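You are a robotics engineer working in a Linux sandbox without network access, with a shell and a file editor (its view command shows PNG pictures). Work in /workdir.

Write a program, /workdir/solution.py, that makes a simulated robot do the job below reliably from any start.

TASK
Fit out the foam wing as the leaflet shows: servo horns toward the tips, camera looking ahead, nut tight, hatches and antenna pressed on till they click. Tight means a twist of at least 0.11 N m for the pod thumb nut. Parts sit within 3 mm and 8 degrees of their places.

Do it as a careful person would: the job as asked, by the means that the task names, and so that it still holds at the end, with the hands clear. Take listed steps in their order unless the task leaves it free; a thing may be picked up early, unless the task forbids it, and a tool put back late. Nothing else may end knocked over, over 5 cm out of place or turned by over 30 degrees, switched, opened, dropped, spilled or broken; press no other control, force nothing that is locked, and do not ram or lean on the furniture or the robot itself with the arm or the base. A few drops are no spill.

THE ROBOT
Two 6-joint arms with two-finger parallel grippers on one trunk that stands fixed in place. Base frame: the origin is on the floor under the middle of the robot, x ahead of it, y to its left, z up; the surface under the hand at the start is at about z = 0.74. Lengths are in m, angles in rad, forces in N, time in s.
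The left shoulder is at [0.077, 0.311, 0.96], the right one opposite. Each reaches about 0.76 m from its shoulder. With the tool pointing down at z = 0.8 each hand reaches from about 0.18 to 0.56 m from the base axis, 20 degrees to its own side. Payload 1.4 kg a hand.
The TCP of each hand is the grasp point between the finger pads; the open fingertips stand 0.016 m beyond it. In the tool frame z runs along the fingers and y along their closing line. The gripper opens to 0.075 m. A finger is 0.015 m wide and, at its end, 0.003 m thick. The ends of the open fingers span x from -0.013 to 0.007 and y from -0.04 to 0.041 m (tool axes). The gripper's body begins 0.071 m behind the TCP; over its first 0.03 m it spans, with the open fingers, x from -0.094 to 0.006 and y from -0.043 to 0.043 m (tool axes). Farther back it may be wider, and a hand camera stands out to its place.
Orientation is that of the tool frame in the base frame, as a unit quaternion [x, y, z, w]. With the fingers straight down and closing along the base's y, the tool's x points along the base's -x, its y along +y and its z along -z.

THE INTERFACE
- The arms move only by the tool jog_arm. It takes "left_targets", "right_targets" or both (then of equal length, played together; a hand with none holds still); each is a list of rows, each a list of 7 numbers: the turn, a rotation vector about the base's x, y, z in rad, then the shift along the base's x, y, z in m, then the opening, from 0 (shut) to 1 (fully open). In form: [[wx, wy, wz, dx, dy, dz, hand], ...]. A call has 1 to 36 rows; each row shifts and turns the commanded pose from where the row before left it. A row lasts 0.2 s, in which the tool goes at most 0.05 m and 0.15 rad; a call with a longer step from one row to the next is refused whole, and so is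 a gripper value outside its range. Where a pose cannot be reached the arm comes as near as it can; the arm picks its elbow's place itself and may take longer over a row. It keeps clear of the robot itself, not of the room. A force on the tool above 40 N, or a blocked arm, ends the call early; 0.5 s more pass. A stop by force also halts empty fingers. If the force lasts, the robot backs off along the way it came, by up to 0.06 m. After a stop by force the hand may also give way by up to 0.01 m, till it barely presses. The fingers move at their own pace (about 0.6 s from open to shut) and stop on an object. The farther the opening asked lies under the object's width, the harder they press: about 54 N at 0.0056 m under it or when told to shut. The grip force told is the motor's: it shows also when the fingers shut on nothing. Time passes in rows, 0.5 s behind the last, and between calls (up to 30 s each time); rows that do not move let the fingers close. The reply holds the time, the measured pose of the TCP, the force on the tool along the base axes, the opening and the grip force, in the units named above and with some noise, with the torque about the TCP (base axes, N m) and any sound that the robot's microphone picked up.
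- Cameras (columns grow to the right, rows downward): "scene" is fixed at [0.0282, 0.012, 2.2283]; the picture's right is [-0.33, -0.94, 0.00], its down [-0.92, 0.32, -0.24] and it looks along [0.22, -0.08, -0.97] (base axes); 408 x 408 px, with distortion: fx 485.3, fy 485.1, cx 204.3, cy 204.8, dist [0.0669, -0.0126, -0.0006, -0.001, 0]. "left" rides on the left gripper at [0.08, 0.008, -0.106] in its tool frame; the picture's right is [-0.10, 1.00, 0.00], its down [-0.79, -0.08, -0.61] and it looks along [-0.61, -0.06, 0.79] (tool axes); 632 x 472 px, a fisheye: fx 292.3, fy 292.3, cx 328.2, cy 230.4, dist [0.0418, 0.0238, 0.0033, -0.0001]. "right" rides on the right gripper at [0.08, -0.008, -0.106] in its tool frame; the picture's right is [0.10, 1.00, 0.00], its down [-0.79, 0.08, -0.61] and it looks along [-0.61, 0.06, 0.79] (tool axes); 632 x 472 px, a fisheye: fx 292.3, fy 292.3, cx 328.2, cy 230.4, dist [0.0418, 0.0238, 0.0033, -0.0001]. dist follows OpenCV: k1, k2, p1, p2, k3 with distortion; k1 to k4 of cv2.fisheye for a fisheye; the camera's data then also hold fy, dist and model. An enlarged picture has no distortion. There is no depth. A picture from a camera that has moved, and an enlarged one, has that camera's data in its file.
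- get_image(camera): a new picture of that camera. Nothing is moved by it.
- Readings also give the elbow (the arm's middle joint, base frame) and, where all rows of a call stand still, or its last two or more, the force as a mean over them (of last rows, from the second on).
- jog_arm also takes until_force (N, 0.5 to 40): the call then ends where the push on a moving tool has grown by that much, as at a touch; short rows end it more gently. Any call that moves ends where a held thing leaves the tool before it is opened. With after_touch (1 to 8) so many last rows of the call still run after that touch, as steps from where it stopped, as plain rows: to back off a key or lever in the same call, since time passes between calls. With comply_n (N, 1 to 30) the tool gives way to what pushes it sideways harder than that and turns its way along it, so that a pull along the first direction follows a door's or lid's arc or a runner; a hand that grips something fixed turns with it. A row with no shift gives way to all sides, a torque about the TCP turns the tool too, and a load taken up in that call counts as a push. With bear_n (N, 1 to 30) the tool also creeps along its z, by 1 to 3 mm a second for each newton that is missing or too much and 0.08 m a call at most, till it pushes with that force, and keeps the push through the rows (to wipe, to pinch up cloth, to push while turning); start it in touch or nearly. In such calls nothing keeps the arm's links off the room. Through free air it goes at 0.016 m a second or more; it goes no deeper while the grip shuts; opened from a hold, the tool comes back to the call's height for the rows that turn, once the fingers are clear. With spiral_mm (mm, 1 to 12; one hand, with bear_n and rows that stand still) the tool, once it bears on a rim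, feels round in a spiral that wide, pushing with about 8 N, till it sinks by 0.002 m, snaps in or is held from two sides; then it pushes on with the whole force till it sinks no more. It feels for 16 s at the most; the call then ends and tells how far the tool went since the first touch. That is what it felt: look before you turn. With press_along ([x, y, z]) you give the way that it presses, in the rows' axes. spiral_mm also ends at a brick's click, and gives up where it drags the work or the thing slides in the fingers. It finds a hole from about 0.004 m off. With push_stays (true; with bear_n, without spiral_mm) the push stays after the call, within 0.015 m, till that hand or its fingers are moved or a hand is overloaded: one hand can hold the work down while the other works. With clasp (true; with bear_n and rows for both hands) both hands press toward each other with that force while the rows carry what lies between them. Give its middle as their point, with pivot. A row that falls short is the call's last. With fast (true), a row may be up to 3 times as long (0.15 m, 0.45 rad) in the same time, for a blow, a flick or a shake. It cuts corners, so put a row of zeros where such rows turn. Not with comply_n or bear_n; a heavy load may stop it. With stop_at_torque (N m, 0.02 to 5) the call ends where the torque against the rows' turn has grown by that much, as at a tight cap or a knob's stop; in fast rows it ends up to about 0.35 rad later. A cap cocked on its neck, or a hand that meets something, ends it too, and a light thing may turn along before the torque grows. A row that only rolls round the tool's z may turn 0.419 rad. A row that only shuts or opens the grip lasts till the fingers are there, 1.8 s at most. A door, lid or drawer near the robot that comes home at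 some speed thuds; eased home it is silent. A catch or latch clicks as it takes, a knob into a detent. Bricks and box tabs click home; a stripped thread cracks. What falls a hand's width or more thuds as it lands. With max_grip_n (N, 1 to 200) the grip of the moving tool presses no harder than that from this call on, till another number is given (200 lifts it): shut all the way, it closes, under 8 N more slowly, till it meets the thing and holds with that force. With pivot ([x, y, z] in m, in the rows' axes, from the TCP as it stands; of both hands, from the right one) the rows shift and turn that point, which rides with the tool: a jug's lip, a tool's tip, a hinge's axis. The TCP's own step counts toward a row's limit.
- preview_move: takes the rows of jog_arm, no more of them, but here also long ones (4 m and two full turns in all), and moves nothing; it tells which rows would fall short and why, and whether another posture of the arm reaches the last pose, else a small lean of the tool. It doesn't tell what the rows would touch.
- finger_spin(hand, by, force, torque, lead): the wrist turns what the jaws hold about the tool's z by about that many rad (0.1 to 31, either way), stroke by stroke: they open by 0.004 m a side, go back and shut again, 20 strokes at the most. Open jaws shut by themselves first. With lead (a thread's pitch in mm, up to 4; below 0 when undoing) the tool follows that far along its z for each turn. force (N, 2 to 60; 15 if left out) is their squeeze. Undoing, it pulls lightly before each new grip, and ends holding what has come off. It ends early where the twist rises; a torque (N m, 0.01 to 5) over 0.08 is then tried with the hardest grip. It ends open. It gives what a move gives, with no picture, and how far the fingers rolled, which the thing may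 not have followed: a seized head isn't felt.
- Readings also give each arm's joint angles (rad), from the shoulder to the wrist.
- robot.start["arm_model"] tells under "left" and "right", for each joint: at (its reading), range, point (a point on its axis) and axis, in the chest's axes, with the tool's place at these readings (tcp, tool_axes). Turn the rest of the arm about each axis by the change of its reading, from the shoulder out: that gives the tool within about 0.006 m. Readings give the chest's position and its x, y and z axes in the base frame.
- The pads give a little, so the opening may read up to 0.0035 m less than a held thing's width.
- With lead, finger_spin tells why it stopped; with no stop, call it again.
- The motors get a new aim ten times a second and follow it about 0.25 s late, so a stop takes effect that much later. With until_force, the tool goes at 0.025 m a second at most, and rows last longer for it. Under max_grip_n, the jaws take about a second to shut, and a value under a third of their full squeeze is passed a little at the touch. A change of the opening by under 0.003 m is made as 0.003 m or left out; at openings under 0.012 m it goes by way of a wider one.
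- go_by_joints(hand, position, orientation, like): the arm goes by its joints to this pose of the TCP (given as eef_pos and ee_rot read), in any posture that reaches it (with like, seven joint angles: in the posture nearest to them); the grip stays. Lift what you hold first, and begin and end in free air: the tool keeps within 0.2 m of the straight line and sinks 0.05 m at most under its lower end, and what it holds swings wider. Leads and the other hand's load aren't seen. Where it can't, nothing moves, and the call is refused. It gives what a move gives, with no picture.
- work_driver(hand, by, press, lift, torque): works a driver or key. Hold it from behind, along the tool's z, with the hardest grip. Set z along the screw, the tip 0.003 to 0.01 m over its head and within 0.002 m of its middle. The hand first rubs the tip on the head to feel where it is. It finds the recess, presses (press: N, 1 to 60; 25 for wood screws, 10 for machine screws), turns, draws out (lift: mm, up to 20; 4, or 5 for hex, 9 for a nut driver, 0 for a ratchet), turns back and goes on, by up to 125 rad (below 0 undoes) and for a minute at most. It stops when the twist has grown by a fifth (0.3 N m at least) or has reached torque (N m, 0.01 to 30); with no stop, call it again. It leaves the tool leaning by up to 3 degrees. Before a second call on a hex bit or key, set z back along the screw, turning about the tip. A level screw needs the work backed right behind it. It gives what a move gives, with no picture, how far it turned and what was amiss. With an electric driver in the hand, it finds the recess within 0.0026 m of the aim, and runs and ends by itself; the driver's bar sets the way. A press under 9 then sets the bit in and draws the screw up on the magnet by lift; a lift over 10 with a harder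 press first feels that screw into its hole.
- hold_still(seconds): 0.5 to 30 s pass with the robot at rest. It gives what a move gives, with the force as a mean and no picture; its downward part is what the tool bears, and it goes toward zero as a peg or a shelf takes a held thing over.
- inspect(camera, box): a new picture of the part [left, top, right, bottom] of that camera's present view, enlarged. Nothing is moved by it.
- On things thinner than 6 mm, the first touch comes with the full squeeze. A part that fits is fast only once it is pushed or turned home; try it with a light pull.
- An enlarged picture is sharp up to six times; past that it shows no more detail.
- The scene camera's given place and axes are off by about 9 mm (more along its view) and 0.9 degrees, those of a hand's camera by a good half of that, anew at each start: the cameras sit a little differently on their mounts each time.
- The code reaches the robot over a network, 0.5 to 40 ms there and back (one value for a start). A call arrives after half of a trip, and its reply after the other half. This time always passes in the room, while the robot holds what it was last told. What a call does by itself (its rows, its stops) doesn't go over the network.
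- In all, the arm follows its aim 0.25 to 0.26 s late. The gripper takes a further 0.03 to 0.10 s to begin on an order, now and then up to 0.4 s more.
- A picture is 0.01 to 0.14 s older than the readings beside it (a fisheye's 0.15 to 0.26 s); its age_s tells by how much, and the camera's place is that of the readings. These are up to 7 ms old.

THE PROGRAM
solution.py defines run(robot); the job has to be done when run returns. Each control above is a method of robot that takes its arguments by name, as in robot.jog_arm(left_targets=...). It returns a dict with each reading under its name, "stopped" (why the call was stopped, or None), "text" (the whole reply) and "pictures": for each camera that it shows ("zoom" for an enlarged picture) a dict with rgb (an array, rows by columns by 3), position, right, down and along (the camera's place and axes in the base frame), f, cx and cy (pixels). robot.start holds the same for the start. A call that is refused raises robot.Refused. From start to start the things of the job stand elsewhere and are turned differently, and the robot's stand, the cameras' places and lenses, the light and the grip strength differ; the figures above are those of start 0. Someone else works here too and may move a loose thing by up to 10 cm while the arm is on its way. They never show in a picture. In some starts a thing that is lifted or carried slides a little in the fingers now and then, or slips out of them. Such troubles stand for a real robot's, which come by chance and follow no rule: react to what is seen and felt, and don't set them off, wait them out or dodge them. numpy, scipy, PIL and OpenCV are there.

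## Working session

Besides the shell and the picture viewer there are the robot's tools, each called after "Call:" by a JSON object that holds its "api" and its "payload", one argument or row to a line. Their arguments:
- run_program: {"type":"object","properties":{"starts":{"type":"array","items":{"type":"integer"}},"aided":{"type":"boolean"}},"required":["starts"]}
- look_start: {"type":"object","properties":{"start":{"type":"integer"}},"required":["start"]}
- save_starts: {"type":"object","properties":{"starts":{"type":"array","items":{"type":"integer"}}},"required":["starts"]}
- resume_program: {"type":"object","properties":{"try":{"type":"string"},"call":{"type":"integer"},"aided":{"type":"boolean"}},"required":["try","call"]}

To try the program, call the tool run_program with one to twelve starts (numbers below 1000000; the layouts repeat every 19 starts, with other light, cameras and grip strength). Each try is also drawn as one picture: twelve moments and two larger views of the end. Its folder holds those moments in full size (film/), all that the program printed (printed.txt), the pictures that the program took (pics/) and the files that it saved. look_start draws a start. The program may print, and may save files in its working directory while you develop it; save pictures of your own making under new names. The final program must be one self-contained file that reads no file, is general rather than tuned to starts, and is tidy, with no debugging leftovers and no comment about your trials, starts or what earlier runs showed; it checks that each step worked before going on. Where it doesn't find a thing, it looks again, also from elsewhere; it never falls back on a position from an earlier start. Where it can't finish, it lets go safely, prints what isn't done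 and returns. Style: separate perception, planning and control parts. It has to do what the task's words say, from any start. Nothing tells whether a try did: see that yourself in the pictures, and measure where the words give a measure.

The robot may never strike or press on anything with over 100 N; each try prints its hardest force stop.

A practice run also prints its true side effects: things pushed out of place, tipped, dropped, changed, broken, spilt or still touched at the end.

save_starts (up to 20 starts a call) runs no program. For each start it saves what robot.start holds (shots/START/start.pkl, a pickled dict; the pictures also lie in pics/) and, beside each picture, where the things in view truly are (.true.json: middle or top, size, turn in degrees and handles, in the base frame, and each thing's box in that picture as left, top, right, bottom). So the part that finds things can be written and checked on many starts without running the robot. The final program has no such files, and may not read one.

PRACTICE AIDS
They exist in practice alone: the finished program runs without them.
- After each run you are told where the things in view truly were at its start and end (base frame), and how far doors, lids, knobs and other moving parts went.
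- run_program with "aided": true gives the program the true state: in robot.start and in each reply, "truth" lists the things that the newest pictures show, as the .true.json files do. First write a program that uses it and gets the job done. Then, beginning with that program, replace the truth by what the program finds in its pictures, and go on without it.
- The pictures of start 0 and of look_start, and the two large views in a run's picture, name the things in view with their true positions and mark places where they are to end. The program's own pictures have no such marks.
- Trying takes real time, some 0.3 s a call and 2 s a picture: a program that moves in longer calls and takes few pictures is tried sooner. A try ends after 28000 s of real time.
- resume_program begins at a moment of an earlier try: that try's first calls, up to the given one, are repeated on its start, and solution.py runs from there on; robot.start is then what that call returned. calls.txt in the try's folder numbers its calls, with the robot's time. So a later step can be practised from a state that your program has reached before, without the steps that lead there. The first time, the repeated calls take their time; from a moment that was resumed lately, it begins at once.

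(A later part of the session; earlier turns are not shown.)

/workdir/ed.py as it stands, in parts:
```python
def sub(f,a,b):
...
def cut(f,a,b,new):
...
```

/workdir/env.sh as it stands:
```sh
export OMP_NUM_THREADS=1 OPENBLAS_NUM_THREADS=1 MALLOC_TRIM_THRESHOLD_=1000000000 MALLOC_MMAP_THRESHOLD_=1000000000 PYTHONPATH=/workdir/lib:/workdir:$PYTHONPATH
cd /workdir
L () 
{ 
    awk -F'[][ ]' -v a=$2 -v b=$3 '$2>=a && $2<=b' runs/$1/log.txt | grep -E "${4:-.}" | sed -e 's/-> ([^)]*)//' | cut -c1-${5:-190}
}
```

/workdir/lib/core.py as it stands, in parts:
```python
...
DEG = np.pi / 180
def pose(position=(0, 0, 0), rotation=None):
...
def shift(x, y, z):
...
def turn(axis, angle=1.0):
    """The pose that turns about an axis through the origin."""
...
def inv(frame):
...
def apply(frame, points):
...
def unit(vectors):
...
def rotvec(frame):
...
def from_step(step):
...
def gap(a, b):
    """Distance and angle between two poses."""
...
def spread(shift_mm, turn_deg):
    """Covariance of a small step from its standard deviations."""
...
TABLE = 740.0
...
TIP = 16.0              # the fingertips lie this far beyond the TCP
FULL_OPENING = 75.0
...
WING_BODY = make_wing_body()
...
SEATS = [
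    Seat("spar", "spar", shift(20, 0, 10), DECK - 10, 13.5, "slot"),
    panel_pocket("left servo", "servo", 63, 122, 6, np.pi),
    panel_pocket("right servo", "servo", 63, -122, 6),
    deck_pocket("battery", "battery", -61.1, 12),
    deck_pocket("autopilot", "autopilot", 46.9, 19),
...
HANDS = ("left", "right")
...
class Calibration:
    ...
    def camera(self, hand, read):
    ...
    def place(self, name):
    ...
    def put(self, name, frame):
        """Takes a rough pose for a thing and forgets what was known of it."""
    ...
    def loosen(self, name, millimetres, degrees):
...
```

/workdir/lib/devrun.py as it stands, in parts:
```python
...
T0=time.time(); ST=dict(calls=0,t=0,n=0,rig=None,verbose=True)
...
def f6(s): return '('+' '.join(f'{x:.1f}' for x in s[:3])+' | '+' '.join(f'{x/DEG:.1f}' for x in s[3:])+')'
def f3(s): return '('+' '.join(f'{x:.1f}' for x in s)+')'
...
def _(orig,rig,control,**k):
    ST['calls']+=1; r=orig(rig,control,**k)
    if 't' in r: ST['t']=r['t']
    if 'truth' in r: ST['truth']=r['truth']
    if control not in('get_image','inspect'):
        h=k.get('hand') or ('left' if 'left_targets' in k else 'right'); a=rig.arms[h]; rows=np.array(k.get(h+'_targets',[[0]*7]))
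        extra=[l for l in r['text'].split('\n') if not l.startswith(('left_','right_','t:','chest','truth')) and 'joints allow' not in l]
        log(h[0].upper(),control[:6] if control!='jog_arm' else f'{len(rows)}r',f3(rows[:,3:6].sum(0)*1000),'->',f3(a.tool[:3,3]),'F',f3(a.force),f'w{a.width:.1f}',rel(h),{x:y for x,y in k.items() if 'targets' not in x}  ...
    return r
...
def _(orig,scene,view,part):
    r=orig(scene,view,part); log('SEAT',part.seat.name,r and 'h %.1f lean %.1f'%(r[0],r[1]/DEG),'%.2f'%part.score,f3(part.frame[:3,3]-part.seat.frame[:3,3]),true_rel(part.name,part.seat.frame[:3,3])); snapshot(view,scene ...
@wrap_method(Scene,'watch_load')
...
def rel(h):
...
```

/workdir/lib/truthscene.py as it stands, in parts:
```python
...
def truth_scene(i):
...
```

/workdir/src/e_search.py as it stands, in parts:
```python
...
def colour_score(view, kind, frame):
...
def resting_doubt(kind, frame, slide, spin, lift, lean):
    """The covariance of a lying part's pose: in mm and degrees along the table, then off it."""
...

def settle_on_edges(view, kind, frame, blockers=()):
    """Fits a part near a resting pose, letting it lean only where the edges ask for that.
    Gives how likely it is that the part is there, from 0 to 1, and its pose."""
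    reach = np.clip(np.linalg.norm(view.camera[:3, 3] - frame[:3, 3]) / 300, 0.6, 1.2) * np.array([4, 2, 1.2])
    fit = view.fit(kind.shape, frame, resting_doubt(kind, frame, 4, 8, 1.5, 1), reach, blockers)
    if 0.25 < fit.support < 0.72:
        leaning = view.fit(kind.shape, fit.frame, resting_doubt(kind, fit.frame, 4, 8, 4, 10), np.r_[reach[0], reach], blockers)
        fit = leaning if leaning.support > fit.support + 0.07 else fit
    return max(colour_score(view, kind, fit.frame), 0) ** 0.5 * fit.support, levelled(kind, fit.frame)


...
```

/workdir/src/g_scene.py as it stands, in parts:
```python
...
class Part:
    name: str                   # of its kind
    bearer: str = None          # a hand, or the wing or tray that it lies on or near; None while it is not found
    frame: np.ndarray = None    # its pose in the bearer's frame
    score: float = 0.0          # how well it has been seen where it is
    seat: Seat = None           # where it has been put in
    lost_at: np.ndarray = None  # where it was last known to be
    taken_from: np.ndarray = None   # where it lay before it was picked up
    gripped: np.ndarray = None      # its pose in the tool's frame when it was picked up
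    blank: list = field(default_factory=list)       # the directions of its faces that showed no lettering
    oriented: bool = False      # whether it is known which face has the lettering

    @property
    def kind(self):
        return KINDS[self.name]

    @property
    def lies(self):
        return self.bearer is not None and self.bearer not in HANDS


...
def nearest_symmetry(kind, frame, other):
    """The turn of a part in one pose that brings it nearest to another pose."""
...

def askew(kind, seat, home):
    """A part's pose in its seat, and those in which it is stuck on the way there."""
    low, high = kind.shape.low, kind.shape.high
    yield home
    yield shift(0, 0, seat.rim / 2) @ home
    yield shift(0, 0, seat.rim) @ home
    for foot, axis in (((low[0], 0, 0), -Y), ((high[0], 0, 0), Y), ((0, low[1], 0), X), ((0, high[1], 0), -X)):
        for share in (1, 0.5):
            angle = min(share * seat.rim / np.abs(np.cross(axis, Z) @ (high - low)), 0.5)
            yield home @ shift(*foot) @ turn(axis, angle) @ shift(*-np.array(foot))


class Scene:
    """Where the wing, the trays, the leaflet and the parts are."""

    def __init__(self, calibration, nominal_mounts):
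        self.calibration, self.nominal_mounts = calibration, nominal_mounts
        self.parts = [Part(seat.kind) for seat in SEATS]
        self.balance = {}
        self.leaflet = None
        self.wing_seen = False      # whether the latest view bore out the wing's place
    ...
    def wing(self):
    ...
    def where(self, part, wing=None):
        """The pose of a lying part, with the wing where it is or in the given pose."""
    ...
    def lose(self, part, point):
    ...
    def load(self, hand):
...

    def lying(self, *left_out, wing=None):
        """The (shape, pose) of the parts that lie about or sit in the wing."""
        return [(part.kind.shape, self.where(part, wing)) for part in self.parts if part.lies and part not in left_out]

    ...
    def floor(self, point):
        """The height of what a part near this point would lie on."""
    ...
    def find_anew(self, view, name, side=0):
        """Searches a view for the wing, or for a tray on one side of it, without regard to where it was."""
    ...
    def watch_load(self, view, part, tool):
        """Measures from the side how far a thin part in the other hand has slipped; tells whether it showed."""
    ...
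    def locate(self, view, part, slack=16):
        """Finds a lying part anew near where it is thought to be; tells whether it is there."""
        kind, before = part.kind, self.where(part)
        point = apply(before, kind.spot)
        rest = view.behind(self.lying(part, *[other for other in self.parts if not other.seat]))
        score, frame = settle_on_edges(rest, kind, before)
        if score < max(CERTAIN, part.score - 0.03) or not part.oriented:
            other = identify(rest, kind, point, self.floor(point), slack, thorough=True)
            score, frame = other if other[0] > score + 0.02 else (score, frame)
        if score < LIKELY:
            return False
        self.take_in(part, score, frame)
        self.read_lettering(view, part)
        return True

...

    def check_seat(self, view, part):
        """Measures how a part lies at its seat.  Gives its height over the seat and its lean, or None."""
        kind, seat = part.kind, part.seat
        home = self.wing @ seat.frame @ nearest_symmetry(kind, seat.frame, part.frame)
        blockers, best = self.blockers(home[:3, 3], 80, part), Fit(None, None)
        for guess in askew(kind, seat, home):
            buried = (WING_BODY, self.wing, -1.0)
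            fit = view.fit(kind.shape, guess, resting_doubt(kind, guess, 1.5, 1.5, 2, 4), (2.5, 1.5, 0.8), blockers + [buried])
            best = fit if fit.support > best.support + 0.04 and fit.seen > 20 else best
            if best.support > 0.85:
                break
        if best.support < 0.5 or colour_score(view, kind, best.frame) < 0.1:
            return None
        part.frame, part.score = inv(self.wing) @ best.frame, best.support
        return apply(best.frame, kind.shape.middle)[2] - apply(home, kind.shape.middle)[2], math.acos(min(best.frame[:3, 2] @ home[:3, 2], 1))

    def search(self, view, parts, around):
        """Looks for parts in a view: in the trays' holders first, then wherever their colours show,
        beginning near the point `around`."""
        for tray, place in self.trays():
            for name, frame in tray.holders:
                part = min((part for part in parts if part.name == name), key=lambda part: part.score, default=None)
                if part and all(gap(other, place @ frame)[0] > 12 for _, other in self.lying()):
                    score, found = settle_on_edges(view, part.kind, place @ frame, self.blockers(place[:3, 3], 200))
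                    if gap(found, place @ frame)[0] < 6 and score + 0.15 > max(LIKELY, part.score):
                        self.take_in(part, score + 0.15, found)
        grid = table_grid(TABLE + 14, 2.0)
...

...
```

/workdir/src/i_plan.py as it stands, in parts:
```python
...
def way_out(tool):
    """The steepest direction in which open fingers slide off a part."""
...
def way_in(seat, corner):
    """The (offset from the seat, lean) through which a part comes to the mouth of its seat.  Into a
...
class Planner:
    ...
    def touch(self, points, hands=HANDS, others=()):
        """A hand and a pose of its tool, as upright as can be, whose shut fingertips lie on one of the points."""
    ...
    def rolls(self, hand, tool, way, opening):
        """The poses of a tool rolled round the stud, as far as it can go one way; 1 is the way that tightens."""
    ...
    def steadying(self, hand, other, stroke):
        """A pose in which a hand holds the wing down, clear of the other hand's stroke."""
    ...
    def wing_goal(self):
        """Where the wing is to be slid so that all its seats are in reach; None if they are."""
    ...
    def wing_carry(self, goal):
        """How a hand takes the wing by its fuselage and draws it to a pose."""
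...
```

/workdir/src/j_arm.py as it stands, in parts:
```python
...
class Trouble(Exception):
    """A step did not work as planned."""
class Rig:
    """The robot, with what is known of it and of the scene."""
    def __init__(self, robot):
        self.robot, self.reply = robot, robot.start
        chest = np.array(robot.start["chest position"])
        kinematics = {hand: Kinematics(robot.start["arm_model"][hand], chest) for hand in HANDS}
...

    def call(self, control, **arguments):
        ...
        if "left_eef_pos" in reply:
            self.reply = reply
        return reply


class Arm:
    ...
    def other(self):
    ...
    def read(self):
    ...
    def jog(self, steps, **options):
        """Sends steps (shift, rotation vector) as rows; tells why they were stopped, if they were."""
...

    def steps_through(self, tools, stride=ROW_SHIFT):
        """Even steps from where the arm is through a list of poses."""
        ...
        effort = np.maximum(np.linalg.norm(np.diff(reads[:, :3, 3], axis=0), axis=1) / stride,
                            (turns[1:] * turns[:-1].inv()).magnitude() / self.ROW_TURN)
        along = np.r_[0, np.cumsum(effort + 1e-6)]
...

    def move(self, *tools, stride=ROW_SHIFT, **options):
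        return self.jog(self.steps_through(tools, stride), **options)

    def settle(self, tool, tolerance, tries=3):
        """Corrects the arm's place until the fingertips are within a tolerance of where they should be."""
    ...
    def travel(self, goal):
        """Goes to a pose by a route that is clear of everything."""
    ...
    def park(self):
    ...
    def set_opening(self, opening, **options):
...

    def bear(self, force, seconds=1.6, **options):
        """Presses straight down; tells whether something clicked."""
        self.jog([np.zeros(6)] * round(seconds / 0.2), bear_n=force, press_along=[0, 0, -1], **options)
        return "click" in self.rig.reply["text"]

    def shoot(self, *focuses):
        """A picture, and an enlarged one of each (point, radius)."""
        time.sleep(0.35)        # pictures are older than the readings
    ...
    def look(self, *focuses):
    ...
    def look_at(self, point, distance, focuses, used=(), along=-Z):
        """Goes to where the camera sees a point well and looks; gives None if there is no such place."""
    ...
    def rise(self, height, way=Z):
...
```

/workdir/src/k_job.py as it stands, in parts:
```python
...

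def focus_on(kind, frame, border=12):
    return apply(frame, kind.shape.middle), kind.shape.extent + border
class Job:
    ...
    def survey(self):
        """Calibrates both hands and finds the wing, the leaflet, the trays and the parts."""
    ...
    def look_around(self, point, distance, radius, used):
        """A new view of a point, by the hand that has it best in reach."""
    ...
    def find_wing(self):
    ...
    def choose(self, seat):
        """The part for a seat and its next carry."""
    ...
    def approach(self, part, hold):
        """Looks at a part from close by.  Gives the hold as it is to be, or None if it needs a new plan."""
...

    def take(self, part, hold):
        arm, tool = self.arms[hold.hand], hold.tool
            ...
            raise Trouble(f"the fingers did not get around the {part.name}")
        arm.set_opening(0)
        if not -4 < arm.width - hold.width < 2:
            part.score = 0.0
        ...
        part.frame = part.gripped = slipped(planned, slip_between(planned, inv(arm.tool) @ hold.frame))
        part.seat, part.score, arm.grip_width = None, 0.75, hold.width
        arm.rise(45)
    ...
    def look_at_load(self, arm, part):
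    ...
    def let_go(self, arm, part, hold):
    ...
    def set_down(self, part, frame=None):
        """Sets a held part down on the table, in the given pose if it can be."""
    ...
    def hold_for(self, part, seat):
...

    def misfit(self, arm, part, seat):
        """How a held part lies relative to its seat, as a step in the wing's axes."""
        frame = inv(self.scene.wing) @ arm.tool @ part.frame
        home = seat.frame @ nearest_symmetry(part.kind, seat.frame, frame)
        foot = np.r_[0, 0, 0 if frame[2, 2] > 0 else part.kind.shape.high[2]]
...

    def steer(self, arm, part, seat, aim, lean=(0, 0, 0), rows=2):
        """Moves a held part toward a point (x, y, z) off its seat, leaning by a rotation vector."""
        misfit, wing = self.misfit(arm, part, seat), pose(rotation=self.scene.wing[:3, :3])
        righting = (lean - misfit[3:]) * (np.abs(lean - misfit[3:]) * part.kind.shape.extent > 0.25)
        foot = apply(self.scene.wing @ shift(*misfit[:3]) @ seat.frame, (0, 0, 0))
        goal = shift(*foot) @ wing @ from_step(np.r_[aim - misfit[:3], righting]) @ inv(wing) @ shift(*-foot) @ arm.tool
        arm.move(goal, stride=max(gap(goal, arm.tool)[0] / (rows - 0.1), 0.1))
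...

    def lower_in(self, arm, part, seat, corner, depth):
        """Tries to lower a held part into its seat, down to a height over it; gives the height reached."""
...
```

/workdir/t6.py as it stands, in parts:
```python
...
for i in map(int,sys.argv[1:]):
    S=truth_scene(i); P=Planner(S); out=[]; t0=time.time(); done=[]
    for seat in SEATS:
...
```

```bash
cd /workdir; source env.sh; python3 - <<'EOF'
from ed import *
# ---------- scene
sub('g_scene.py','''    oriented: bool = False      # whether it is known which face has the lettering
''','''    oriented: bool = False      # whether it is known which face has the lettering
    clicked: bool = False       # whether it was heard to click home
    askew: bool = False         # whether it has to be taken out of its seat again
''')
cut('g_scene.py','def askew(kind','class Scene','''def misfit(kind, seat, frame):
    """How a part with this pose in the wing lies off its seat, as a step in the wing's axes."""
    home = seat.frame @ nearest_symmetry(kind, seat.frame, frame)
    foot = np.r_[0, 0, 0 if frame[2, 2] > 0 else kind.shape.high[2]]
    return np.r_[apply(frame, foot) - apply(home, foot), rotvec(frame @ inv(home))]


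def standing_out(part, points):
    """How far some points of a part in a seat lie over their places."""
    home = part.seat.frame @ nearest_symmetry(part.kind, part.seat.frame, part.frame)
    return (apply(part.frame, points) - apply(home, points))[:, 2]


def ways_to_sit(kind, seat, home):
    """The (pose, covariance) in which a part may be found in its seat, and then stuck on the way there."""
    low, high = kind.shape.low, kind.shape.high
    if seat.fit == "thread":
        yield from ((shift(0, 0, height) @ home, spread((0.2, 0.2, 3), 0.3)) for height in (0.5, 4))
        return
    yield home, resting_doubt(kind, home, 0.6, 1, 2, 2)
    stuck = [shift(0, 0, share * seat.rim) @ home for share in (0.5, 1)]
    for foot, axis in (((low[0], 0, 0), -Y), ((high[0], 0, 0), Y), ((0, low[1], 0), X), ((0, high[1], 0), -X)):
        angles = np.minimum(np.array([1, 0.5]) * seat.rim / np.abs(np.cross(axis, Z) @ (high - low)), 0.5)
        stuck += [home @ shift(*foot) @ turn(axis, angle) @ shift(*-np.array(foot)) for angle in angles]
    yield from ((frame, resting_doubt(kind, frame, 1.5, 2, 2, 4)) for frame in stuck)


''')
cut('g_scene.py','    def check_seat(','    def search(','''    def check_seat(self, view, part):
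        """Measures how a part lies at its seat; tells whether it is there."""
        kind, seat = part.kind, part.seat
        home = self.wing @ seat.frame @ nearest_symmetry(kind, seat.frame, part.frame)
        blockers, best, lead = self.blockers(home[:3, 3], 80, part) + [(WING_BODY, self.wing, -1.0)], None, 0.0
        for number, (guess, doubt) in enumerate(ways_to_sit(kind, seat, home)):
            fit = view.fit(kind.shape, guess, doubt, (2.5, 1.5, 0.8), blockers)
            if fit.support > lead and fit.seen > 20:
                best, lead = fit, fit.support + (0.03 if number else 0.1)
            if lead > 0.9:
                break
        if best is None or best.support < 0.4 or colour_score(view, kind, best.frame) < 0.1:
            return False
        part.frame, part.score = inv(self.wing) @ best.frame, best.support
        return True

''')
sub('g_scene.py','''        score, frame = settle_on_edges(rest, kind, before)
''','''        score, frame = settle_on_edges(rest, kind, grounded(kind, before, self.floor(point), view.camera[:3, 3]))
''')
sub('e_search.py','''def settle_on_edges(''','''def grounded(kind, frame, floor, eye):
    """The pose of a part, slid along the line of sight onto the floor if it all but touches that."""
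    excess, sight = apply(frame, kind.shape.corners)[:, 2].min() - floor, frame[:3, 3] - eye
    return shift(*-excess * sight / sight[2]) @ frame if excess < 3 else frame


def settle_on_edges(''')
sub('g_scene.py','''    def lying(self''','''    def occupant(self, seat):
        return next((part for part in self.parts if part.seat is seat), None)

    def lying(self''')
# ---------- arm
sub('j_arm.py','''        self.robot, self.reply = robot, robot.start
''','''        self.robot, self.reply, self.clicks = robot, robot.start, 0
''')
sub('j_arm.py','''            self.reply = reply
''','''            self.reply = reply
        self.clicks += any("heard" in line and "click" in line for line in reply["text"].splitlines())
''')
sub('j_arm.py','''    def steps_through(self, tools, stride=ROW_SHIFT):''','''    def steps_through(self, tools, stride, swing):''')
sub('j_arm.py','''.magnitude() / self.ROW_TURN)''','''.magnitude() / swing)''')
sub('j_arm.py','''    def move(self, *tools, stride=ROW_SHIFT, **options):
        return self.jog(self.steps_through(tools, stride), **options)''','''    def move(self, *tools, stride=ROW_SHIFT, swing=ROW_TURN, **options):
        return self.jog(self.steps_through(tools, stride, swing), **options)''')
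cut('j_arm.py','    def bear(','    def shoot(','''    def bear(self, force, seconds=1.6, **options):
        """Presses along the tool; tells whether something clicked."""
        clicks = self.rig.clicks
        self.jog([np.zeros(6)] * round(seconds / 0.2), bear_n=force, **options)
        return self.rig.clicks > clicks

''')
# ---------- job
cut('k_job.py','    def misfit(self','    def steer(','''    def misfit(self, arm, part, seat):
        return misfit(part.kind, seat, inv(self.scene.wing) @ arm.tool @ part.frame)

''')
s=open('src/k_job.py').read()
s=s.replace('''        misfit, wing = self.misfit(arm, part, seat), pose(rotation=self.scene.wing[:3, :3])
        righting = (lean - misfit[3:]) * (np.abs(lean - misfit[3:]) * part.kind.shape.extent > 0.25)
        foot = apply(self.scene.wing @ shift(*misfit[:3]) @ seat.frame, (0, 0, 0))
        goal = shift(*foot) @ wing @ from_step(np.r_[aim - misfit[:3], righting])''','''        at, wing = self.misfit(arm, part, seat), pose(rotation=self.scene.wing[:3, :3])
        righting = (lean - at[3:]) * (np.abs(lean - at[3:]) * part.kind.shape.extent > 0.25) * (1, 1, part.kind.turns < 8)
        foot = apply(self.scene.wing @ shift(*at[:3]) @ seat.frame, (0, 0, 0))
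        goal = shift(*foot) @ wing @ from_step(np.r_[aim - at[:3], righting])''')
open('src/k_job.py','w').write(s)
cut('k_job.py','    def lower_in(',None,'''    def line_up(self, arm, part, seat, corner):
        """Brings a held part to the mouth of its seat."""
        for number, (aim, lean) in enumerate(way_in(seat, corner)):
            at = self.steer(arm, part, seat, aim, lean, 4 if number in (0, 3) else 3)
            if number == 0 or number == 1 and seat.fit not in ("pocket", "slot"):
                self.look_at_load(arm, part)
        return at

    def lower_in(self, arm, part, seat, at, corner, depth):
        """Lowers a held part from the mouth of its seat to a height over it; tells whether it is caught."""
        aside = at[:2] + 0.5 * corner if seat.fit in ("pocket", "slot") else np.zeros(2)
        at = self.steer(arm, part, seat, np.r_[aside, max(seat.rim - 3, depth - 1)], rows=4)
        at = self.steer(arm, part, seat, np.r_[at[:2], depth - 1], rows=3)
        if at[2] > depth + 1 and seat.fit in ("pocket", "slot"):
            at = self.steer(arm, part, seat, np.r_[at[:2] - corner, depth - 1])
        return at[2] < seat.caught - 1.5

    def snap_on(self, arm, part, seat):
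        """Feels a held part onto its clips and presses it home; tells whether it went on."""
        self.steer(arm, part, seat, np.r_[0, 0, seat.rim - 2], rows=3)
        part.clicked = arm.bear(SNAP_FORCE, spiral_mm=3)
        self.rig.calibration.loosen("wing", 2, 0.6)
        self.look_at_load(arm, part)
        at = self.misfit(arm, part, seat)
        return part.clicked or at[2] < seat.caught - 1.5 and np.linalg.norm(at[:2]) < 2

    def screw_on(self, arm, part, seat):
        """Sets the nut on the stud and gives it a first turn; tells whether it has stayed on."""
        self.steer(arm, part, seat, np.r_[0, 0, seat.caught - 1], rows=3)
        arm.move(*self.planner.rolls(arm.hand, arm.tool, 1, arm.width)[:36], bear_n=3)
        self.rig.calibration.loosen("wing", 4, 3)
        self.look_at_load(arm, part)
        at = self.misfit(arm, part, seat)
        return np.linalg.norm(at[:2]) < 2 and abs(at[2] - seat.caught) < 2.2

    def hover(self, arm, part, seat):
        """Brings a held part over its seat and measures where it is."""
        hold = self.hold_for(part, seat)
        goal = shift(0, 0, seat.rim + 22 - hold.short) @ hold.tool
        arm.travel(self.planner.rolls(arm.hand, goal, -1, arm.width)[:18][-1] if seat.fit == "thread" else goal)
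        view = self.look_at_load(arm, part)
        return self.scene.wing_seen or self.scene.find_anew(view, "wing")

    def insert(self, part, seat):
        """Brings a held part into its seat until it is caught there, and lets it go."""
        arm = self.arms[part.bearer]
        for attempt, corner in enumerate(np.array([(1, 1), (-1, -1), (1, 1), (1, -1), (-1, 1)])):
            seen = self.hover(arm, part, seat)
            if not seen:
                self.find_wing()
                self.hover(arm, part, seat)
            if not seen or attempt > (0 if part.kind.thin else 1):
                self.watch_from_side(arm, part)
            hold = self.hold_for(part, seat)
            at = self.line_up(arm, part, seat, corner)
            if seat.fit == "thread":
                caught = self.screw_on(arm, part, seat)
            elif seat.fit == "click" and arm.tool[2, 2] < -math.cos(UPRIGHT):
                caught = self.snap_on(arm, part, seat)
            else:
                caught = self.lower_in(arm, part, seat, at, corner, max(hold.short - 3, 0))
            self.rig.calibration.loosen("wing", 1.8, 0.5)
            if caught:
                self.let_go(arm, part, hold)
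                part.bearer, part.frame, part.seat, part.askew = "wing", seat.frame @ hold.symmetry, seat, False
                return
            arm.rise(20)
        raise Trouble(f"the {part.name} does not go in")

    def watch_from_side(self, arm, part):
        """Has the other hand's camera measure how a part is held."""
        tool, used = arm.tool, []
        point, radius = focus_on(part.kind, tool @ part.frame)
        across = tool[:3, 1] * np.sign(tool[:3, 1] @ (point - self.rig.calibration.kinematics[arm.other.hand].base))
        for _ in range(2):
            view = arm.other.look_at(point, 280, [(point, radius)], used, unit(across - 0.6 * Z))
            if view is None or self.scene.wing_seen and self.scene.watch_load(view, part, arm.tool):
                break
            used.append(unit(point - view.camera[:3, 3]))
        arm.other.park()

    # ---- making sure of a part in its seat

    def examine(self, part, afresh=False):
        """Measures how a part lies in its seat, from where a hand is or else from other places."""
        scene, used = self.scene, []
        point, radius = focus_on(part.kind, scene.where(part))
        arm = min(self.arms.values(), key=lambda arm: np.linalg.norm(arm.tool[:3, 3] - point))
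        if np.linalg.norm(arm.tool[:3, 3] - point) < 130:
            used.append(unit(point - apply(arm.tool, self.rig.calibration.mounts[arm.hand][:3, 3])))
            if not afresh:
                view = arm.look((point, radius))
                if scene.wing_seen and scene.check_seat(view, part):
                    return
        for _ in range(2):
            view = self.look_around(point, 200, radius, used)
            if (scene.wing_seen or scene.find_anew(view, "wing")) and scene.check_seat(view, part):
                return
        scene.lose(part, point)
        raise Trouble(f"the {part.name} is not in its place")

    def press(self, part, force):
        """Presses with shut fingers on a part in its seat, where it stands out the most."""
        knob = part.kind.knobs[standing_out(part, part.kind.knobs).argmax()]
        hand, tool = self.planner.touch([apply(self.scene.where(part), knob)])
        if hand is None:
            raise Trouble(f"there is no way to press on the {part.name}")
        arm = self.arms[hand]
        arm.other.park()
        arm.opening = 0
        arm.travel(shift(0, 0, 25) @ tool)
        before = self.scene.wing
        arm.look(focus_on(part.kind, self.scene.where(part)))
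        self.touch_down(arm, self.scene.wing @ inv(before) @ tool)
        part.clicked |= arm.bear(force)
        self.rig.calibration.loosen("wing", 1.5, 0.4)
        arm.rise(45)
        arm.set_opening(45)

    def touch_down(self, arm, tool):
        for height in (8, 3, -1):
            arm.move(shift(0, 0, height) @ tool, stride=5)

    def secure(self, part, seat):
        """Checks a part that has been let go, and presses it if need be; tells whether it is home."""
        for attempt in range(3):
            self.examine(part)
            if not sits_well(part) and not part.clicked:
                self.examine(part, afresh=True)
            if sits_well(part) and (part.clicked or seat.fit != "click"):
                return True
            if attempt == 2 or np.linalg.norm(misfit(part.kind, seat, part.frame)[:2]) > 2.5:
                break
            self.press(part, SNAP_FORCE if seat.fit == "click" else 6)
        part.askew = not part.clicked
        return part.clicked

    # ---- the nut

    def steady_wing(self, arm, stroke):
        """Has a hand hold the wing down, clear of the other hand's stroke."""
        tool = self.planner.steadying(arm.hand, arm.other.hand, stroke)
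        if tool is None:
            raise Trouble("there is no way to hold the wing")
        arm.opening = 0
        arm.travel(shift(0, 0, 25) @ tool)
        self.touch_down(arm, tool)
        arm.bear(STEADYING_FORCE, push_stays=True)

    def nut_height(self, arm, part):
        self.rig.calibration.loosen("wing", 2, 1)
        view = arm.look(focus_on(part.kind, self.scene.where(part), 16))
        if not (self.scene.wing_seen and self.scene.check_seat(view, part)):
            raise Trouble("the nut does not show on the stud")
        return misfit(part.kind, part.seat, part.frame)[2]

    def tighten(self, part, seat):
        """Runs the nut down the stud stroke by stroke until it is tight, while the other hand holds the wing."""
        self.examine(part)
        heights = [misfit(part.kind, seat, part.frame)[2]]
        hand = max(HANDS, key=lambda hand: min(len(self.planner.stroke(hand, heights[0])), 32) - (hand == "left"))
        arm = self.arms[hand]
        arm.other.park()
        arm.opening = NUT_OPENING
        arm.travel(shift(0, 0, 8) @ (stroke := self.planner.stroke(hand, heights[0]))[0])
        self.steady_wing(arm.other, stroke)
        for _ in range(40):
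            heights.append(self.nut_height(arm, part))
            stroke = self.planner.stroke(hand, heights[-1])
            arm.move(stroke[0], stride=3)
            arm.set_opening(0)
            if abs(arm.width - part.kind.shape.high[0] * 2) > 3.5:
                raise Trouble("the fingers did not close on the nut")
            tight = self.turn_nut(arm, stroke, heights)
            arm.set_opening(NUT_OPENING)
            if tight:
                break
            arm.move(*shift(0, 0, 8) @ np.array([arm.tool, *self.planner.rolls(hand, arm.tool, -1, NUT_OPENING)[1:]])[:len(stroke)])
        arm.rise(45)
        arm.other.rise(45)
        return tight

    def turn_nut(self, arm, stroke, heights):
        """One stroke with the nut in the grip; tells whether it has come tight."""
        stroke = self.planner.rolls(arm.hand, arm.tool, 1, arm.width)[:len(stroke)]
        stalled = len(heights) > 3 and heights[-3] - heights[-1] < 0.2
        if heights[-1] > 1.3:
            arm.move(*stroke, stop_at_torque=2 * TIGHT, **{"bear_n": 3} if stalled else {})
            return False
        for _ in range(2):
            if "torque" not in (arm.move(*stroke, swing=0.05, stop_at_torque=TIGHT) or ""):
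                return False
            stroke = self.planner.rolls(arm.hand, arm.tool, 1, arm.width)[:6]
        return True

    # ---- the wing

    def place_wing(self):
        """Slides the wing to where all its seats are in reach, unless it lies there."""
        if (goal := self.planner.wing_goal()) is None or not (hold := self.planner.wing_carry(goal).take):
            return
        arm, calibration = self.arms[hold.hand], self.rig.calibration
        arm.other.park()
        arm.opening = FULL_OPENING
        arm.travel(shift(0, 0, 45) @ hold.tool)
        view = arm.look()
        if not (self.scene.wing_seen or self.scene.find_anew(view, "wing")):
            self.find_wing()
            raise Trouble("the wing is not where it was")
        self.reach_around(arm, self.scene.wing @ hold.grasp, "wing")
        arm.set_opening(FUSELAGE_WIDTH - 4)
        arm.move(goal @ hold.grasp, stride=10, swing=0.04)
        arm.set_opening(FULL_OPENING)
        arm.rise(45)
        calibration.put("wing", goal)
        view = arm.look()
        if not (self.scene.wing_seen or self.scene.find_anew(view, "wing")):
            self.find_wing()

    # ---- the order of work

    def carry(self, seat):
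        """Takes the part for a seat one carry further."""
        part, carry = self.choose(seat)
        if hold := self.approach(part, carry.take):
            self.take(part, hold)
            if carry.seat is None:
                self.set_down(part, carry.leave.frame)
            else:
                self.insert(part, carry.seat)

    def advance(self, seat):
        """Takes the work on a seat one step further; tells whether the seat is finished."""
        part = self.scene.occupant(seat)
        if part is None or part.askew:
            self.place_wing()
            self.carry(seat)
            part = self.scene.occupant(seat)
        if part is None or part.askew:
            return False
        return self.tighten(part, seat) if seat.fit == "thread" else self.secure(part, seat)

    def recover(self):
        """Frees both hands and lifts them clear."""
        for arm in self.arms.values():
            part = self.scene.load(arm.hand)
            if not part and arm.tool[2, 3] < TABLE + 70 and arm.width > 2:
                arm.set_opening(max(arm.opening, arm.width + 8))
            if arm.tool[2, 3] < TABLE + 70:
                arm.rise(50)
            if part:
                self.set_down(part)

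    def fit(self, seat):
        for _ in range(8):
            try:
                self.recover()
                if self.advance(seat):
                    self.done.append(seat)
                    return True
            except Trouble as trouble:
                self.note(f"{seat.name}: {trouble}")
        return False

    def note(self, text):
        print(text)


def run(robot):
    job = Job(Rig(robot))
    job.survey()
    for seat in SEATS:
        job.fit(seat)
''')
cut('k_job.py','    def take(self','        arm.set_opening(0)\n        if not -4','''    def reach_around(self, arm, tool, name):
        """Lowers the open fingers around a thing."""
        for height, stride in ((16, 20), (6, 6), (0, 4)):
            arm.move(shift(*height * way_out(tool)) @ tool, stride=stride)
        arm.settle(tool, 1.2, 3)
        if gap(arm.tool, tool)[0] > 4:
            raise Trouble(f"the fingers did not get around the {name}")

    def take(self, part, hold):
        arm = self.arms[hold.hand]
        self.reach_around(arm, hold.tool, part.name)
''')
sub('k_job.py','''part.seat, part.score, arm.grip_width = None, 0.75, hold.width''','''part.seat, part.clicked, part.score, arm.grip_width = None, False, 0.75, hold.width''')
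sub('k_job.py','''def focus_on(''','''SNAP_FORCE, STEADYING_FORCE = 30, 6     # N
TIGHT = 0.15                            # N m
UPRIGHT = 10 * DEG
NUT_OPENING = 26


def sits_well(part):
    return standing_out(part, part.kind.shape.corners).max() < 2.3 and np.linalg.norm(misfit(part.kind, part.seat, part.frame)[:2]) < 2


def focus_on(''')
s=open('lib/devrun.py').read()
s=s.replace("""r and 'h %.1f lean %.1f'%(r[0],r[1]/DEG),'%.2f'%part.score,f3(part.frame[:3,3]-part.seat.frame[:3,3]),""","""r,'out %.1f'%standing_out(part,part.kind.shape.corners).max(),'%.2f'%part.score,f6(misfit(part.kind,part.seat,part.frame)),""")
s=s.replace("""f'w{a.width:.1f}',rel(h)""","""f'w{a.width:.1f}','Tz %.2f'%r[h+'_wrist_torque'][2] if 'stop_at_torque' in k else '',rel(h)""")
s=s.replace("""    ST['calls']+=1; r=orig(rig,control,**k)""","""    if time.time()-T0>ST.get('cap',3600): raise SystemError('time cap')
    ST['calls']+=1; r=orig(rig,control,**k)""")
open('lib/devrun.py','w').write(s)
EOF
sed -i 's/^    S=truth_scene(i); P=Planner(S); out=\[\]; t0=time.time(); done=\[\]/&\n    g=P.wing_goal()\n    if g is not None:\n        c=P.wing_carry(g); out.append("W%.0f>%.0f:"%(S.wing[0,3],g[0,3])+(f"{c.take.hand[0]}{tl(c.take)}({c.cost:.1f})" if c.take else "NONE")); S.calibration.put("wing",g)/' t6.py
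cat >> t6.py <<'EOF'

    st={h:P.stroke(h,2) for h in HANDS}; h=max(HANDS,key=lambda h:min(len(st[h]),32)-(h=='left')); S.parts=[p for p in S.parts if not p.seat or SEATS.index(p.seat)<11]; st={h:P.stroke(h,2) for h in HANDS}
    t=P.steadying('left' if h=='right' else 'right',h,st[h]); print('   stroke',h,{h:(len(s)*5-5,'%.0f'%(np.arccos(-s[0][2,2])/DEG)) for h,s in st.items()},'steady',t is not None and (apply(inv(S.wing)@t,(0,0,TIP)).round(),'%.0f'%(np.arccos(min(-t[2,2],1))/DEG)))
EOF
python3 build.py; (python3 t6.py 0 2 4 6 8 10 12 14 16 18 > /tmp/a.txt 2>&1 &  python3 t6.py 1 3 5 7 9 11 13 15 17 > /tmp/b.txt 2>&1; wait); cat /tmp/a.txt /tmp/b.txt
```

```text
0 42s spar:R0/0s14(1.4) Lservo:L0/0s7(3.3) Rservo:R15/15s7(2.8) batter:L15/15s9(0.9) autopi:L30/30s8(1.5) radio :L15/15s6(1.4) motor :R30/30s6(2.3) video :L30/30s9(2.8) satell:L0/0s8(1.1) motor :L45/45(2.7) thumb :R15/15(0.7) tail h:R0/0(0.4) nose h:R0/0(0.2) antenn:R41/45>R0/0(0.5) camera:L0/0>R15/15s8(1.1) Rfin:R60/60(3.8) Lfin:L15/15(1.3)
   stroke right {'left': (60, '33'), 'right': (210, '15')} steady (array([ 36., 172.,  17.]), '30')
2 42s W433>375:r0(0.0) spar:R0/0s14(1.4) Lservo:L0/0>R0/0s7(1.5) Rservo:R30/30s7(2.4) batter:L15/15s5(1.9) autopi:L45/45s6(2.4) radio :R30/30s8(1.5) motor :R30/30s6(2.0) video :L45/45s9(3.2) satell:L15/15s9(1.1) motor :L15/15>R15/15(0.3) thumb :NONE tail h:R15/15(0.7) nose h:R0/0(0.2) antenn:NONE camera:L0/0>R15/15s8(1.1) Rfin:R45/45(2.5) Lfin:L30/30(1.7)
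   stroke right {'left': (0, '15'), 'right': (210, '15')} steady (array([ 36., 172.,  17.]), '30')
4 37s W413>361:r15(0.2) spar:R0/0s14(1.4) Lservo:L0/0s7(1.7) Rservo:R30/30s7(3.9) batter:L0/0s5(0.6) autopi:L15/15s6(1.1) radio :L15/15s6(1.0) motor :NONE video :L30/30s9(2.3) satell:L0/0s8(1.0) motor :L45/45(1.7) thumb :R16/15(0.8) tail h:R0/0(0.4) nose h:R0/0(0.2) antenn:R40/45>R0/0(0.3) camera:L0/0>L15/15s6(1.2) Rfin:R60/60(4.7) Lfin:L15/15(1.3)
   stroke right {'left': (120, '33'), 'right': (210, '15')} steady (array([ 36., 172.,  17.]), '20')
6 24s W459>332:r30(3.4) spar:R0/0s14(1.4) Lservo:L15/15s7(2.1) Rservo:L30/30s7(2.6) batter:L15/15s5(0.9) autopi:L0/0s6(0.7) radio :L0/0s6(0.7) motor :L15/15s8(1.1) video :L15/15s9(1.6) satell:L0/0s8(1.0) motor :L15/15(0.7) thumb :R15/15s1(1.4) tail h:R0/0(0.6) nose h:R0/0(0.2) antenn:R40/45>R0/0(0.3) camera:L0/0>L15/15s6(1.2) Rfin:L15/15}R60/60(3.7) Lfin:L15/15(1.3)
   stroke right {'left': (210, '15'), 'right': (210, '15')} steady (array([ 36., 172.,  17.]), '30')
8 25s W471>336:r15(1.4) spar:R0/0s14(1.4) Lservo:L0/0s7(1.5) Rservo:L30/30s7(3.5) batter:L15/15s5(0.9) autopi:L0/0s4(0.7) radio :L0/0s6(0.7) motor :L15/15s8(1.1) video :L15/15s9(1.6) satell:L0/0s8(1.0) motor :L30/30(0.8) thumb :R15/15(1.0) tail h:R15/15(0.9) nose h:R0/0(0.2) antenn:NONE camera absent Rfin:L15/15}R60/60(3.7) Lfin:L15/15(1.3)
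   stroke right {'left': (210, '15'), 'right': (210, '15')} steady (array([ 36., 172.,  17.]), '30')
10 47s spar:R0/0s14(1.4) Lservo:R0/0s7(2.5) Rservo:R45/45s7(3.8) batter:L0/0s5(4.9) autopi:L30/30s8(1.5) radio :L15/15s6(1.0) motor :L0/0>R0/0s8(0.9) video :L30/30s9(2.3) satell:L0/0s8(1.0) motor :L45/45(1.7) thumb :R26/15(1.9) tail h:R0/0(0.4) nose h:R15/15(0.7) antenn:NONE camera:L0/0>L15/15s8(1.4) Rfin:R45/45(2.5) Lfin:L15/15(1.3)
   stroke right {'left': (110, '33'), 'right': (210, '15')} steady (array([ 36., 172.,  17.]), '30')
12 27s W430>360:r15(0.2) spar:R0/0s14(1.4) Lservo:L0/0s7(2.2) Rservo:L0/0>R15/15s7(1.6) batter:L0/0s5(0.6) autopi:L15/15s6(1.0) radio :L0/0s6(0.9) motor :L30/30s8(1.8) video :L30/30s9(2.3) satell:L0/0s8(1.0) motor :L30/30(1.4) thumb :NONE tail h:R0/0(0.4) nose h:R0/0(0.2) antenn:NONE camera:L15/15>L15/15s6(1.2) Rfin:L15/15}R45/45(2.5) Lfin:L15/15(1.4)
   stroke right {'left': (130, '33'), 'right': (210, '15')} steady (array([ 36., 172.,  17.]), '20')
14 52s W294>332:r0(0.0) spar:R0/0s14(1.4) Lservo:R15/15s7(3.6) Rservo:L30/30>R15/15s7(1.4) batter:L30/30>R15/15s5(0.9) autopi:L30/30s8(1.5) radio :NONE motor :R30/30s6(2.0) video :L30/30s9(2.3) satell:L0/0s8(1.0) motor :L45/45(1.7) thumb :R15/15(1.9) tail h:R0/0(1.8) nose h:R0/0(0.3) antenn:NONE camera:L0/0>R15/15s8(1.3) Rfin:R30/30(1.9) Lfin:L15/15(1.3)
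   stroke right {'left': (110, '33'), 'right': (210, '15')} steady (array([ 36., 172.,  17.]), '30')
16 25s spar:R0/0s14(1.4) Lservo:R0/0s7(2.7) Rservo:R15/15s7(2.6) batter:L0/0s5(4.5) autopi:L30/30s8(1.5) radio :L15/15s6(1.0) motor :R30/30s6(2.0) video :L30/30s9(2.3) satell:L0/0s8(1.0) motor :L45/45(1.7) thumb :NONE tail h:R0/0(0.4) nose h:R0/0(0.2) antenn:NONE camera:L0/0>R15/15s6(1.2) Rfin:R45/45(2.7) Lfin:L15/15(1.3)
   stroke right {'left': (110, '33'), 'right': (210, '15')} steady (array([ 36., 172.,  17.]), '20')
18 34s spar:R0/0s14(1.4) Lservo:L15/15s7(2.1) Rservo:L15/15>R0/0s7(1.6) batter:L15/15s5(0.9) autopi:L0/0s6(0.7) radio :L0/0s6(0.7) motor :L0/0s8(0.9) video :L0/0s9(1.4) satell:L0/0s8(1.0) motor :L15/15(0.3) thumb :NONE tail h:R0/0(0.6) nose h:R15/15(0.5) antenn:NONE camera:L0/0>L15/15s6(1.3) Rfin:L45/45(3.2) Lfin:L15/15(1.3)
   stroke right {'left': (210, '15'), 'right': (210, '15')} steady (array([ 36., 172.,  17.]), '45')
1 43s spar:R0/0s14(1.4) Lservo:L0/0s7(2.3) Rservo:R30/30s7(3.8) batter:L0/0s5(0.6) autopi:L15/15s4(1.4) radio :L15/15s6(1.0) motor :L30/30s6(2.0) video :L30/30s9(2.3) satell:L0/0s8(1.0) motor :L45/45(1.7) thumb :R25/15(2.4) tail h:R0/0(1.0) nose h:R0/0(0.2) antenn:NONE camera:L0/0>R15/15s8(1.1) Rfin:R60/60(4.2) Lfin:L15/15(1.3)
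   stroke right {'left': (110, '33'), 'right': (210, '15')} steady (array([ 36., 172.,  17.]), '30')
3 31s W446>375:r0(0.0) spar:R0/0s14(1.4) Lservo:L15/15s7(2.6) Rservo:R30/30s7(3.4) batter:L15/15s9(0.9) autopi:L30/30s8(1.5) radio :L15/15s6(1.4) motor :L30/30s6(2.8) video :L30/30s9(3.0) satell:L0/0s8(1.1) motor :NONE thumb :R15/15(0.7) tail h:R15/15(0.7) nose h:R0/0(0.2) antenn:NONE camera:L15/15>R15/15s8(1.2) Rfin:R60/60(3.8) Lfin:L30/30(1.7)
   stroke right {'left': (70, '33'), 'right': (210, '15')} steady (array([ 36., 172.,  17.]), '30')
5 48s W418>375:r0(0.0) spar:R0/0s14(1.4) Lservo:L15/15s7(1.7) Rservo:L15/15>R0/0s7(1.5) batter:L15/15s9(0.9) autopi:L30/30s8(1.5) radio :L30/30s8(1.6) motor :R30/30s6(2.0) video :R15/15s9(2.1) satell:L0/0s8(1.0) motor :L45/45(2.5) thumb :NONE tail h:R0/0(0.4) nose h:R0/0(0.2) antenn:NONE camera:L0/0>R15/15s8(1.1) Rfin:R45/45(2.7) Lfin:L15/15(1.3)
   stroke right {'left': (70, '33'), 'right': (210, '15')} steady (array([ 36., 172.,  17.]), '30')
7 31s spar:R0/0s14(1.4) Lservo:L15/15s7(2.2) Rservo:R30/30s7(3.8) batter:L15/15s5(1.0) autopi:L15/15s6(0.9) radio :L0/0s6(1.5) motor :L15/15s6(2.2) video :L15/15s9(1.8) satell:L0/0s8(1.0) motor :L30/30(0.8) thumb :NONE tail h:R0/0(0.4) nose h:R0/0(0.2) antenn:NONE camera:L45/45>L15/15s6(1.2) Rfin:R60/60(3.9) Lfin:L15/15(1.3)
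   stroke right {'left': (150, '33'), 'right': (210, '15')} steady (array([ 36., 172.,  17.]), '20')
9 27s W404>375:r0(0.0) spar:R0/0s14(1.4) Lservo:L0/0s7(3.3) Rservo:R15/15s7(2.6) batter:L15/15s5(1.2) autopi:L30/30s8(1.5) radio :L15/15s6(1.3) motor :R30/30s6(2.1) video :L30/30s9(2.7) satell:L0/0s8(1.0) motor :L45/45(2.5) thumb :NONE tail h:R0/0(1.0) nose h:R0/0(0.2) antenn:NONE camera:L0/0>R15/15s8(1.1) Rfin:R45/45(3.0) Lfin:L15/15(1.3)
   stroke right {'left': (70, '33'), 'right': (210, '15')} steady (array([ 36., 172.,  17.]), '30')
11 62s W269>332:l0(0.0) spar:R0/0s14(1.4) Lservo:L15/15s7(1.4) Rservo:NONE batter:L30/30s4(2.2) autopi:L0/0s6(0.7) radio :NONE motor :L15/15s8(3.1) video :L15/15s9(1.6) satell:L0/0s8(1.0) motor :L15/15(0.3) thumb :R13/15(2.4) tail h:R15/15(0.7) nose h:R30/30>R15/15(0.5) antenn:R40/45>R0/0(0.3) camera:L0/0>R15/15s6(1.2) Rfin:L45/45(3.0) Lfin:L15/15(1.3)
   stroke right {'left': (210, '15'), 'right': (195, '15')} steady (array([ 36., 172.,  17.]), '30')
13 32s spar:R0/0s14(1.4) Lservo:L0/0s7(2.2) Rservo:R15/15s7(3.3) batter:L15/15s5(1.1) autopi:L15/15s6(0.9) radio :L0/0s6(0.8) motor :L15/15s8(1.7) video :L15/15s9(1.8) satell:L0/0s8(1.0) motor :L30/30(0.9) thumb :NONE tail h:R0/0(0.4) nose h:R0/0(0.2) antenn:NONE camera:L0/0>L15/15s6(1.2) Rfin:R60/60(3.8) Lfin:L15/15(1.3)
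   stroke right {'left': (140, '33'), 'right': (210, '15')} steady (array([ 36., 172.,  17.]), '30')
15 30s W447>332:l30(3.4) spar:R0/0s14(1.4) Lservo:L15/15s7(2.1) Rservo:L30/30s7(2.4) batter:L15/15s5(0.9) autopi:L0/0s6(0.7) radio :L0/0s6(0.7) motor :L0/0s8(0.9) video :L0/0s9(1.4) satell:L0/0s8(1.0) motor :L15/15(0.3) thumb :NONE tail h:R0/0(0.4) nose h:R0/0(0.2) antenn:NONE camera:L0/0>L15/15s6(1.2) Rfin:L60/60(3.8) Lfin:L30/30(1.7)
   stroke right {'left': (210, '15'), 'right': (210, '15')} steady (array([ 36., 172.,  17.]), '30')
17 48s spar:R0/0s14(1.4) Lservo:L0/0>R0/0s7(1.5) Rservo:R0/0s7(1.5) batter:L15/15s5(1.5) autopi:R30/30s8(1.9) radio :R15/15s6(1.0) motor :R15/15s8(1.7) video :L45/45s9(3.2) satell:L15/15s9(1.1) motor :L0/0>R0/0(0.2) thumb :R14/15(0.7) tail h:R15/15(0.7) nose h:R0/0(0.2) antenn:R40/45>R0/0(0.3) camera:L15/15(3.7) Rfin:R30/30(1.7) Lfin:L15/15(1.3)
   stroke right {'left': (30, '33'), 'right': (210, '15')} steady (array([ 36., 172.,  17.]), '30')
```

```bash
cd /workdir; source env.sh; cat lib/truthscene.py | tail -25; python3 - <<'EOF'
from truthscene import *
for i in range(19):
    S=truth_scene(i); o=[]
    for n in ('nut','antenna'):
        p=[p for p in S.parts if p.name==n][0]
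        if p.bearer:
            f=S.where(p); o+= [n,f[:3,3].round(),'low %.1f'%(apply(f,p.kind.shape.corners)[:,2].min()-S.floor(f[:3,3])),apply(inv(S.calibration.place('hatch tray')),f[:3,3])[:2].round(),'dir %.0f'%(np.arctan2(f[1,2],f[0,2])/DEG) if n=='antenna' else '']
    print(i,*o)
EOF
```

```text
        for k in (0,1): S.search(V['right',k],parts,C.place('hatch tray')[:3,3])
        pickle.dump((S.wing,S.leaflet,{p.name:p.frame for p in parts},C.place('hatch tray')),open(fn,'wb'))
    return pickle.load(open(fn,'rb'))
def truth_scene(i):
    r=pickle.load(open(f'/workdir/shots/{i}/start.pkl','rb')); T=truth(i)
    C=Calibration({h:Kinematics(r['arm_model'][h],np.array(r['chest position'])) for h in HANDS},{h:np.eye(4) for h in HANDS},['wing',*[t.name for t in TRAYS.values()]])
    _,NOM,M=pickle.load(open('/workdir/fingercal.pkl','rb')); C.mounts={h:inv(NOM[h]) for h in HANDS}
    S=Scene(C,C.mounts); wing,leaf,found,htray=extras(i)
    w=[t for t in T if t['name']=='foam wing'][0]; C.put('wing',shift(w['centre'][0]*1000,w['centre'][1]*1000,740)@turn(Z,(w['yaw']+90)*DEG))
    S.leaflet=S.wing@inv(wing)@leaf
    for t in T:
        k=NAMES.get(t['name'])
        p=next((p for p in S.parts if p.name==k and p.bearer is None),None)
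        if p: p.bearer,p.frame,p.score='table',frame_of(t,k),1
    fins=sorted([p for p in S.parts if p.name=='fin' and p.bearer],key=lambda p:p.frame[0,3]); C.put('gear tray',fins[0].frame@inv(TRAYS['left'].holders[0][1]))
    if len(fins)<2: p=[p for p in S.parts if p.name=='fin'][1]; p.bearer,p.frame='table',C.place('gear tray')@TRAYS['left'].holders[1][1]
    sp=S.parts[0]; f=sp.frame@inv(TRAYS['right'].holders[0][1]); C.put('hatch tray',f if abs(heading(f))<1.5 else sp.frame@turn(Z,np.pi)@inv(TRAYS['right'].holders[0][1]))
    for p in S.parts:
        if p.bearer is None and found.get(p.name) is not None:
            f=C.place('hatch tray')@inv(htray)@found[p.name]; p.bearer,p.frame='table',f
            low=apply(f,p.kind.shape.corners)[:,2].min()
            if low<740: p.frame=shift(0,0,740-low)@f
    for p in S.parts:
        if p.bearer=='table': f=p.frame; p.bearer=None; S.lay(p,f); p.oriented=True
    return S
0 nut [ 248. -574.  740.] low 0.0 [-144. -117.]  antenna [ 537. -521.  750.] low 0.1 [142. -55.] dir 100
1 nut [ 268. -431.  741.] low -4.0 [-109.  -14.]  antenna [ 366. -493.  757.] low -2.7 [ -8. -71.] dir -109
2 nut [  -2. -101.  740.] low 0.0 [-446.  419.]  antenna [ 72. -82. 746.] low 0.0 [-372.  438.] dir 38
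3 nut [ 368. -565.  744.] low -0.5 [-104.  -53.]  antenna [ 606. -503.  750.] low 0.1 [141. -38.] dir -113
4 nut [ 418. -513.  743.] low -1.0 [ 16. -59.]  antenna [ 474. -540.  751.] low 0.8 [ 73. -83.] dir 87
5 nut [-24. -78. 740.] low 0.0 [-426.  382.]  antenna [-129.  -83.  746.] low 0.0 [-531.  376.] dir 180
6 nut [ 454. -452.  744.] low -0.4 [ 10. -80.]  antenna [ 581. -457.  750.] low 0.0 [137. -79.] dir 133
7 nut [ 13. -67. 740.] low 0.0 [-312.  423.]  antenna [ 88. 110. 746.] low 0.0 [-212.  587.] dir 154
8 nut [ 324. -329.  744.] low 0.0 [-130.   75.]  antenna [ 578. -395.  750.] low -0.3 [124.   9.] dir 75
9 nut [-100.  -41.  740.] low 0.0 [-420.  495.]  antenna [-73. 126. 746.] low 0.0 [-370.  658.] dir 16
10 nut [ 254. -545.  741.] low -4.0 [-107.  -63.]  antenna [ 310. -516.  750.] low -0.1 [-53. -32.] dir -47
11 nut [ 257. -374.  742.] low -4.0 [-31. -50.]  antenna [ 418. -394.  750.] low 0.1 [129. -75.] dir 101
12 nut [-119.  106.  740.] low 0.0 [-535.  544.]  antenna [182. -91. 749.] low 0.0 [-241.  337.] dir 160
13 nut [ -4. -73. 740.] low 0.0 [-413.  301.]  antenna [ 79. -33. 746.] low 0.0 [-338.  355.] dir -30
14 nut [ 365. -556.  744.] low -0.3 [ 72. -81.]  antenna [ 359. -502.  750.] low 0.0 [ 64. -27.] dir -37
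15 nut [  2. -55. 740.] low 0.0 [-442.  265.]  antenna [-153.    1.  746.] low 0.0 [-597.  321.] dir 101
16 nut [-52. -75. 740.] low 0.0 [-460.  349.]  antenna [ 51. -47. 746.] low 0.0 [-360.  387.] dir -177
17 nut [ 269. -555.  744.] low -0.6 [-105.  -47.]  antenna [ 406. -517.  750.] low -0.2 [32. -4.] dir 104
18 nut [-53. -40. 740.] low 0.0 [-382.  260.]  antenna [ 87. -46. 746.] low 0.0 [-241.  257.] dir 9
```

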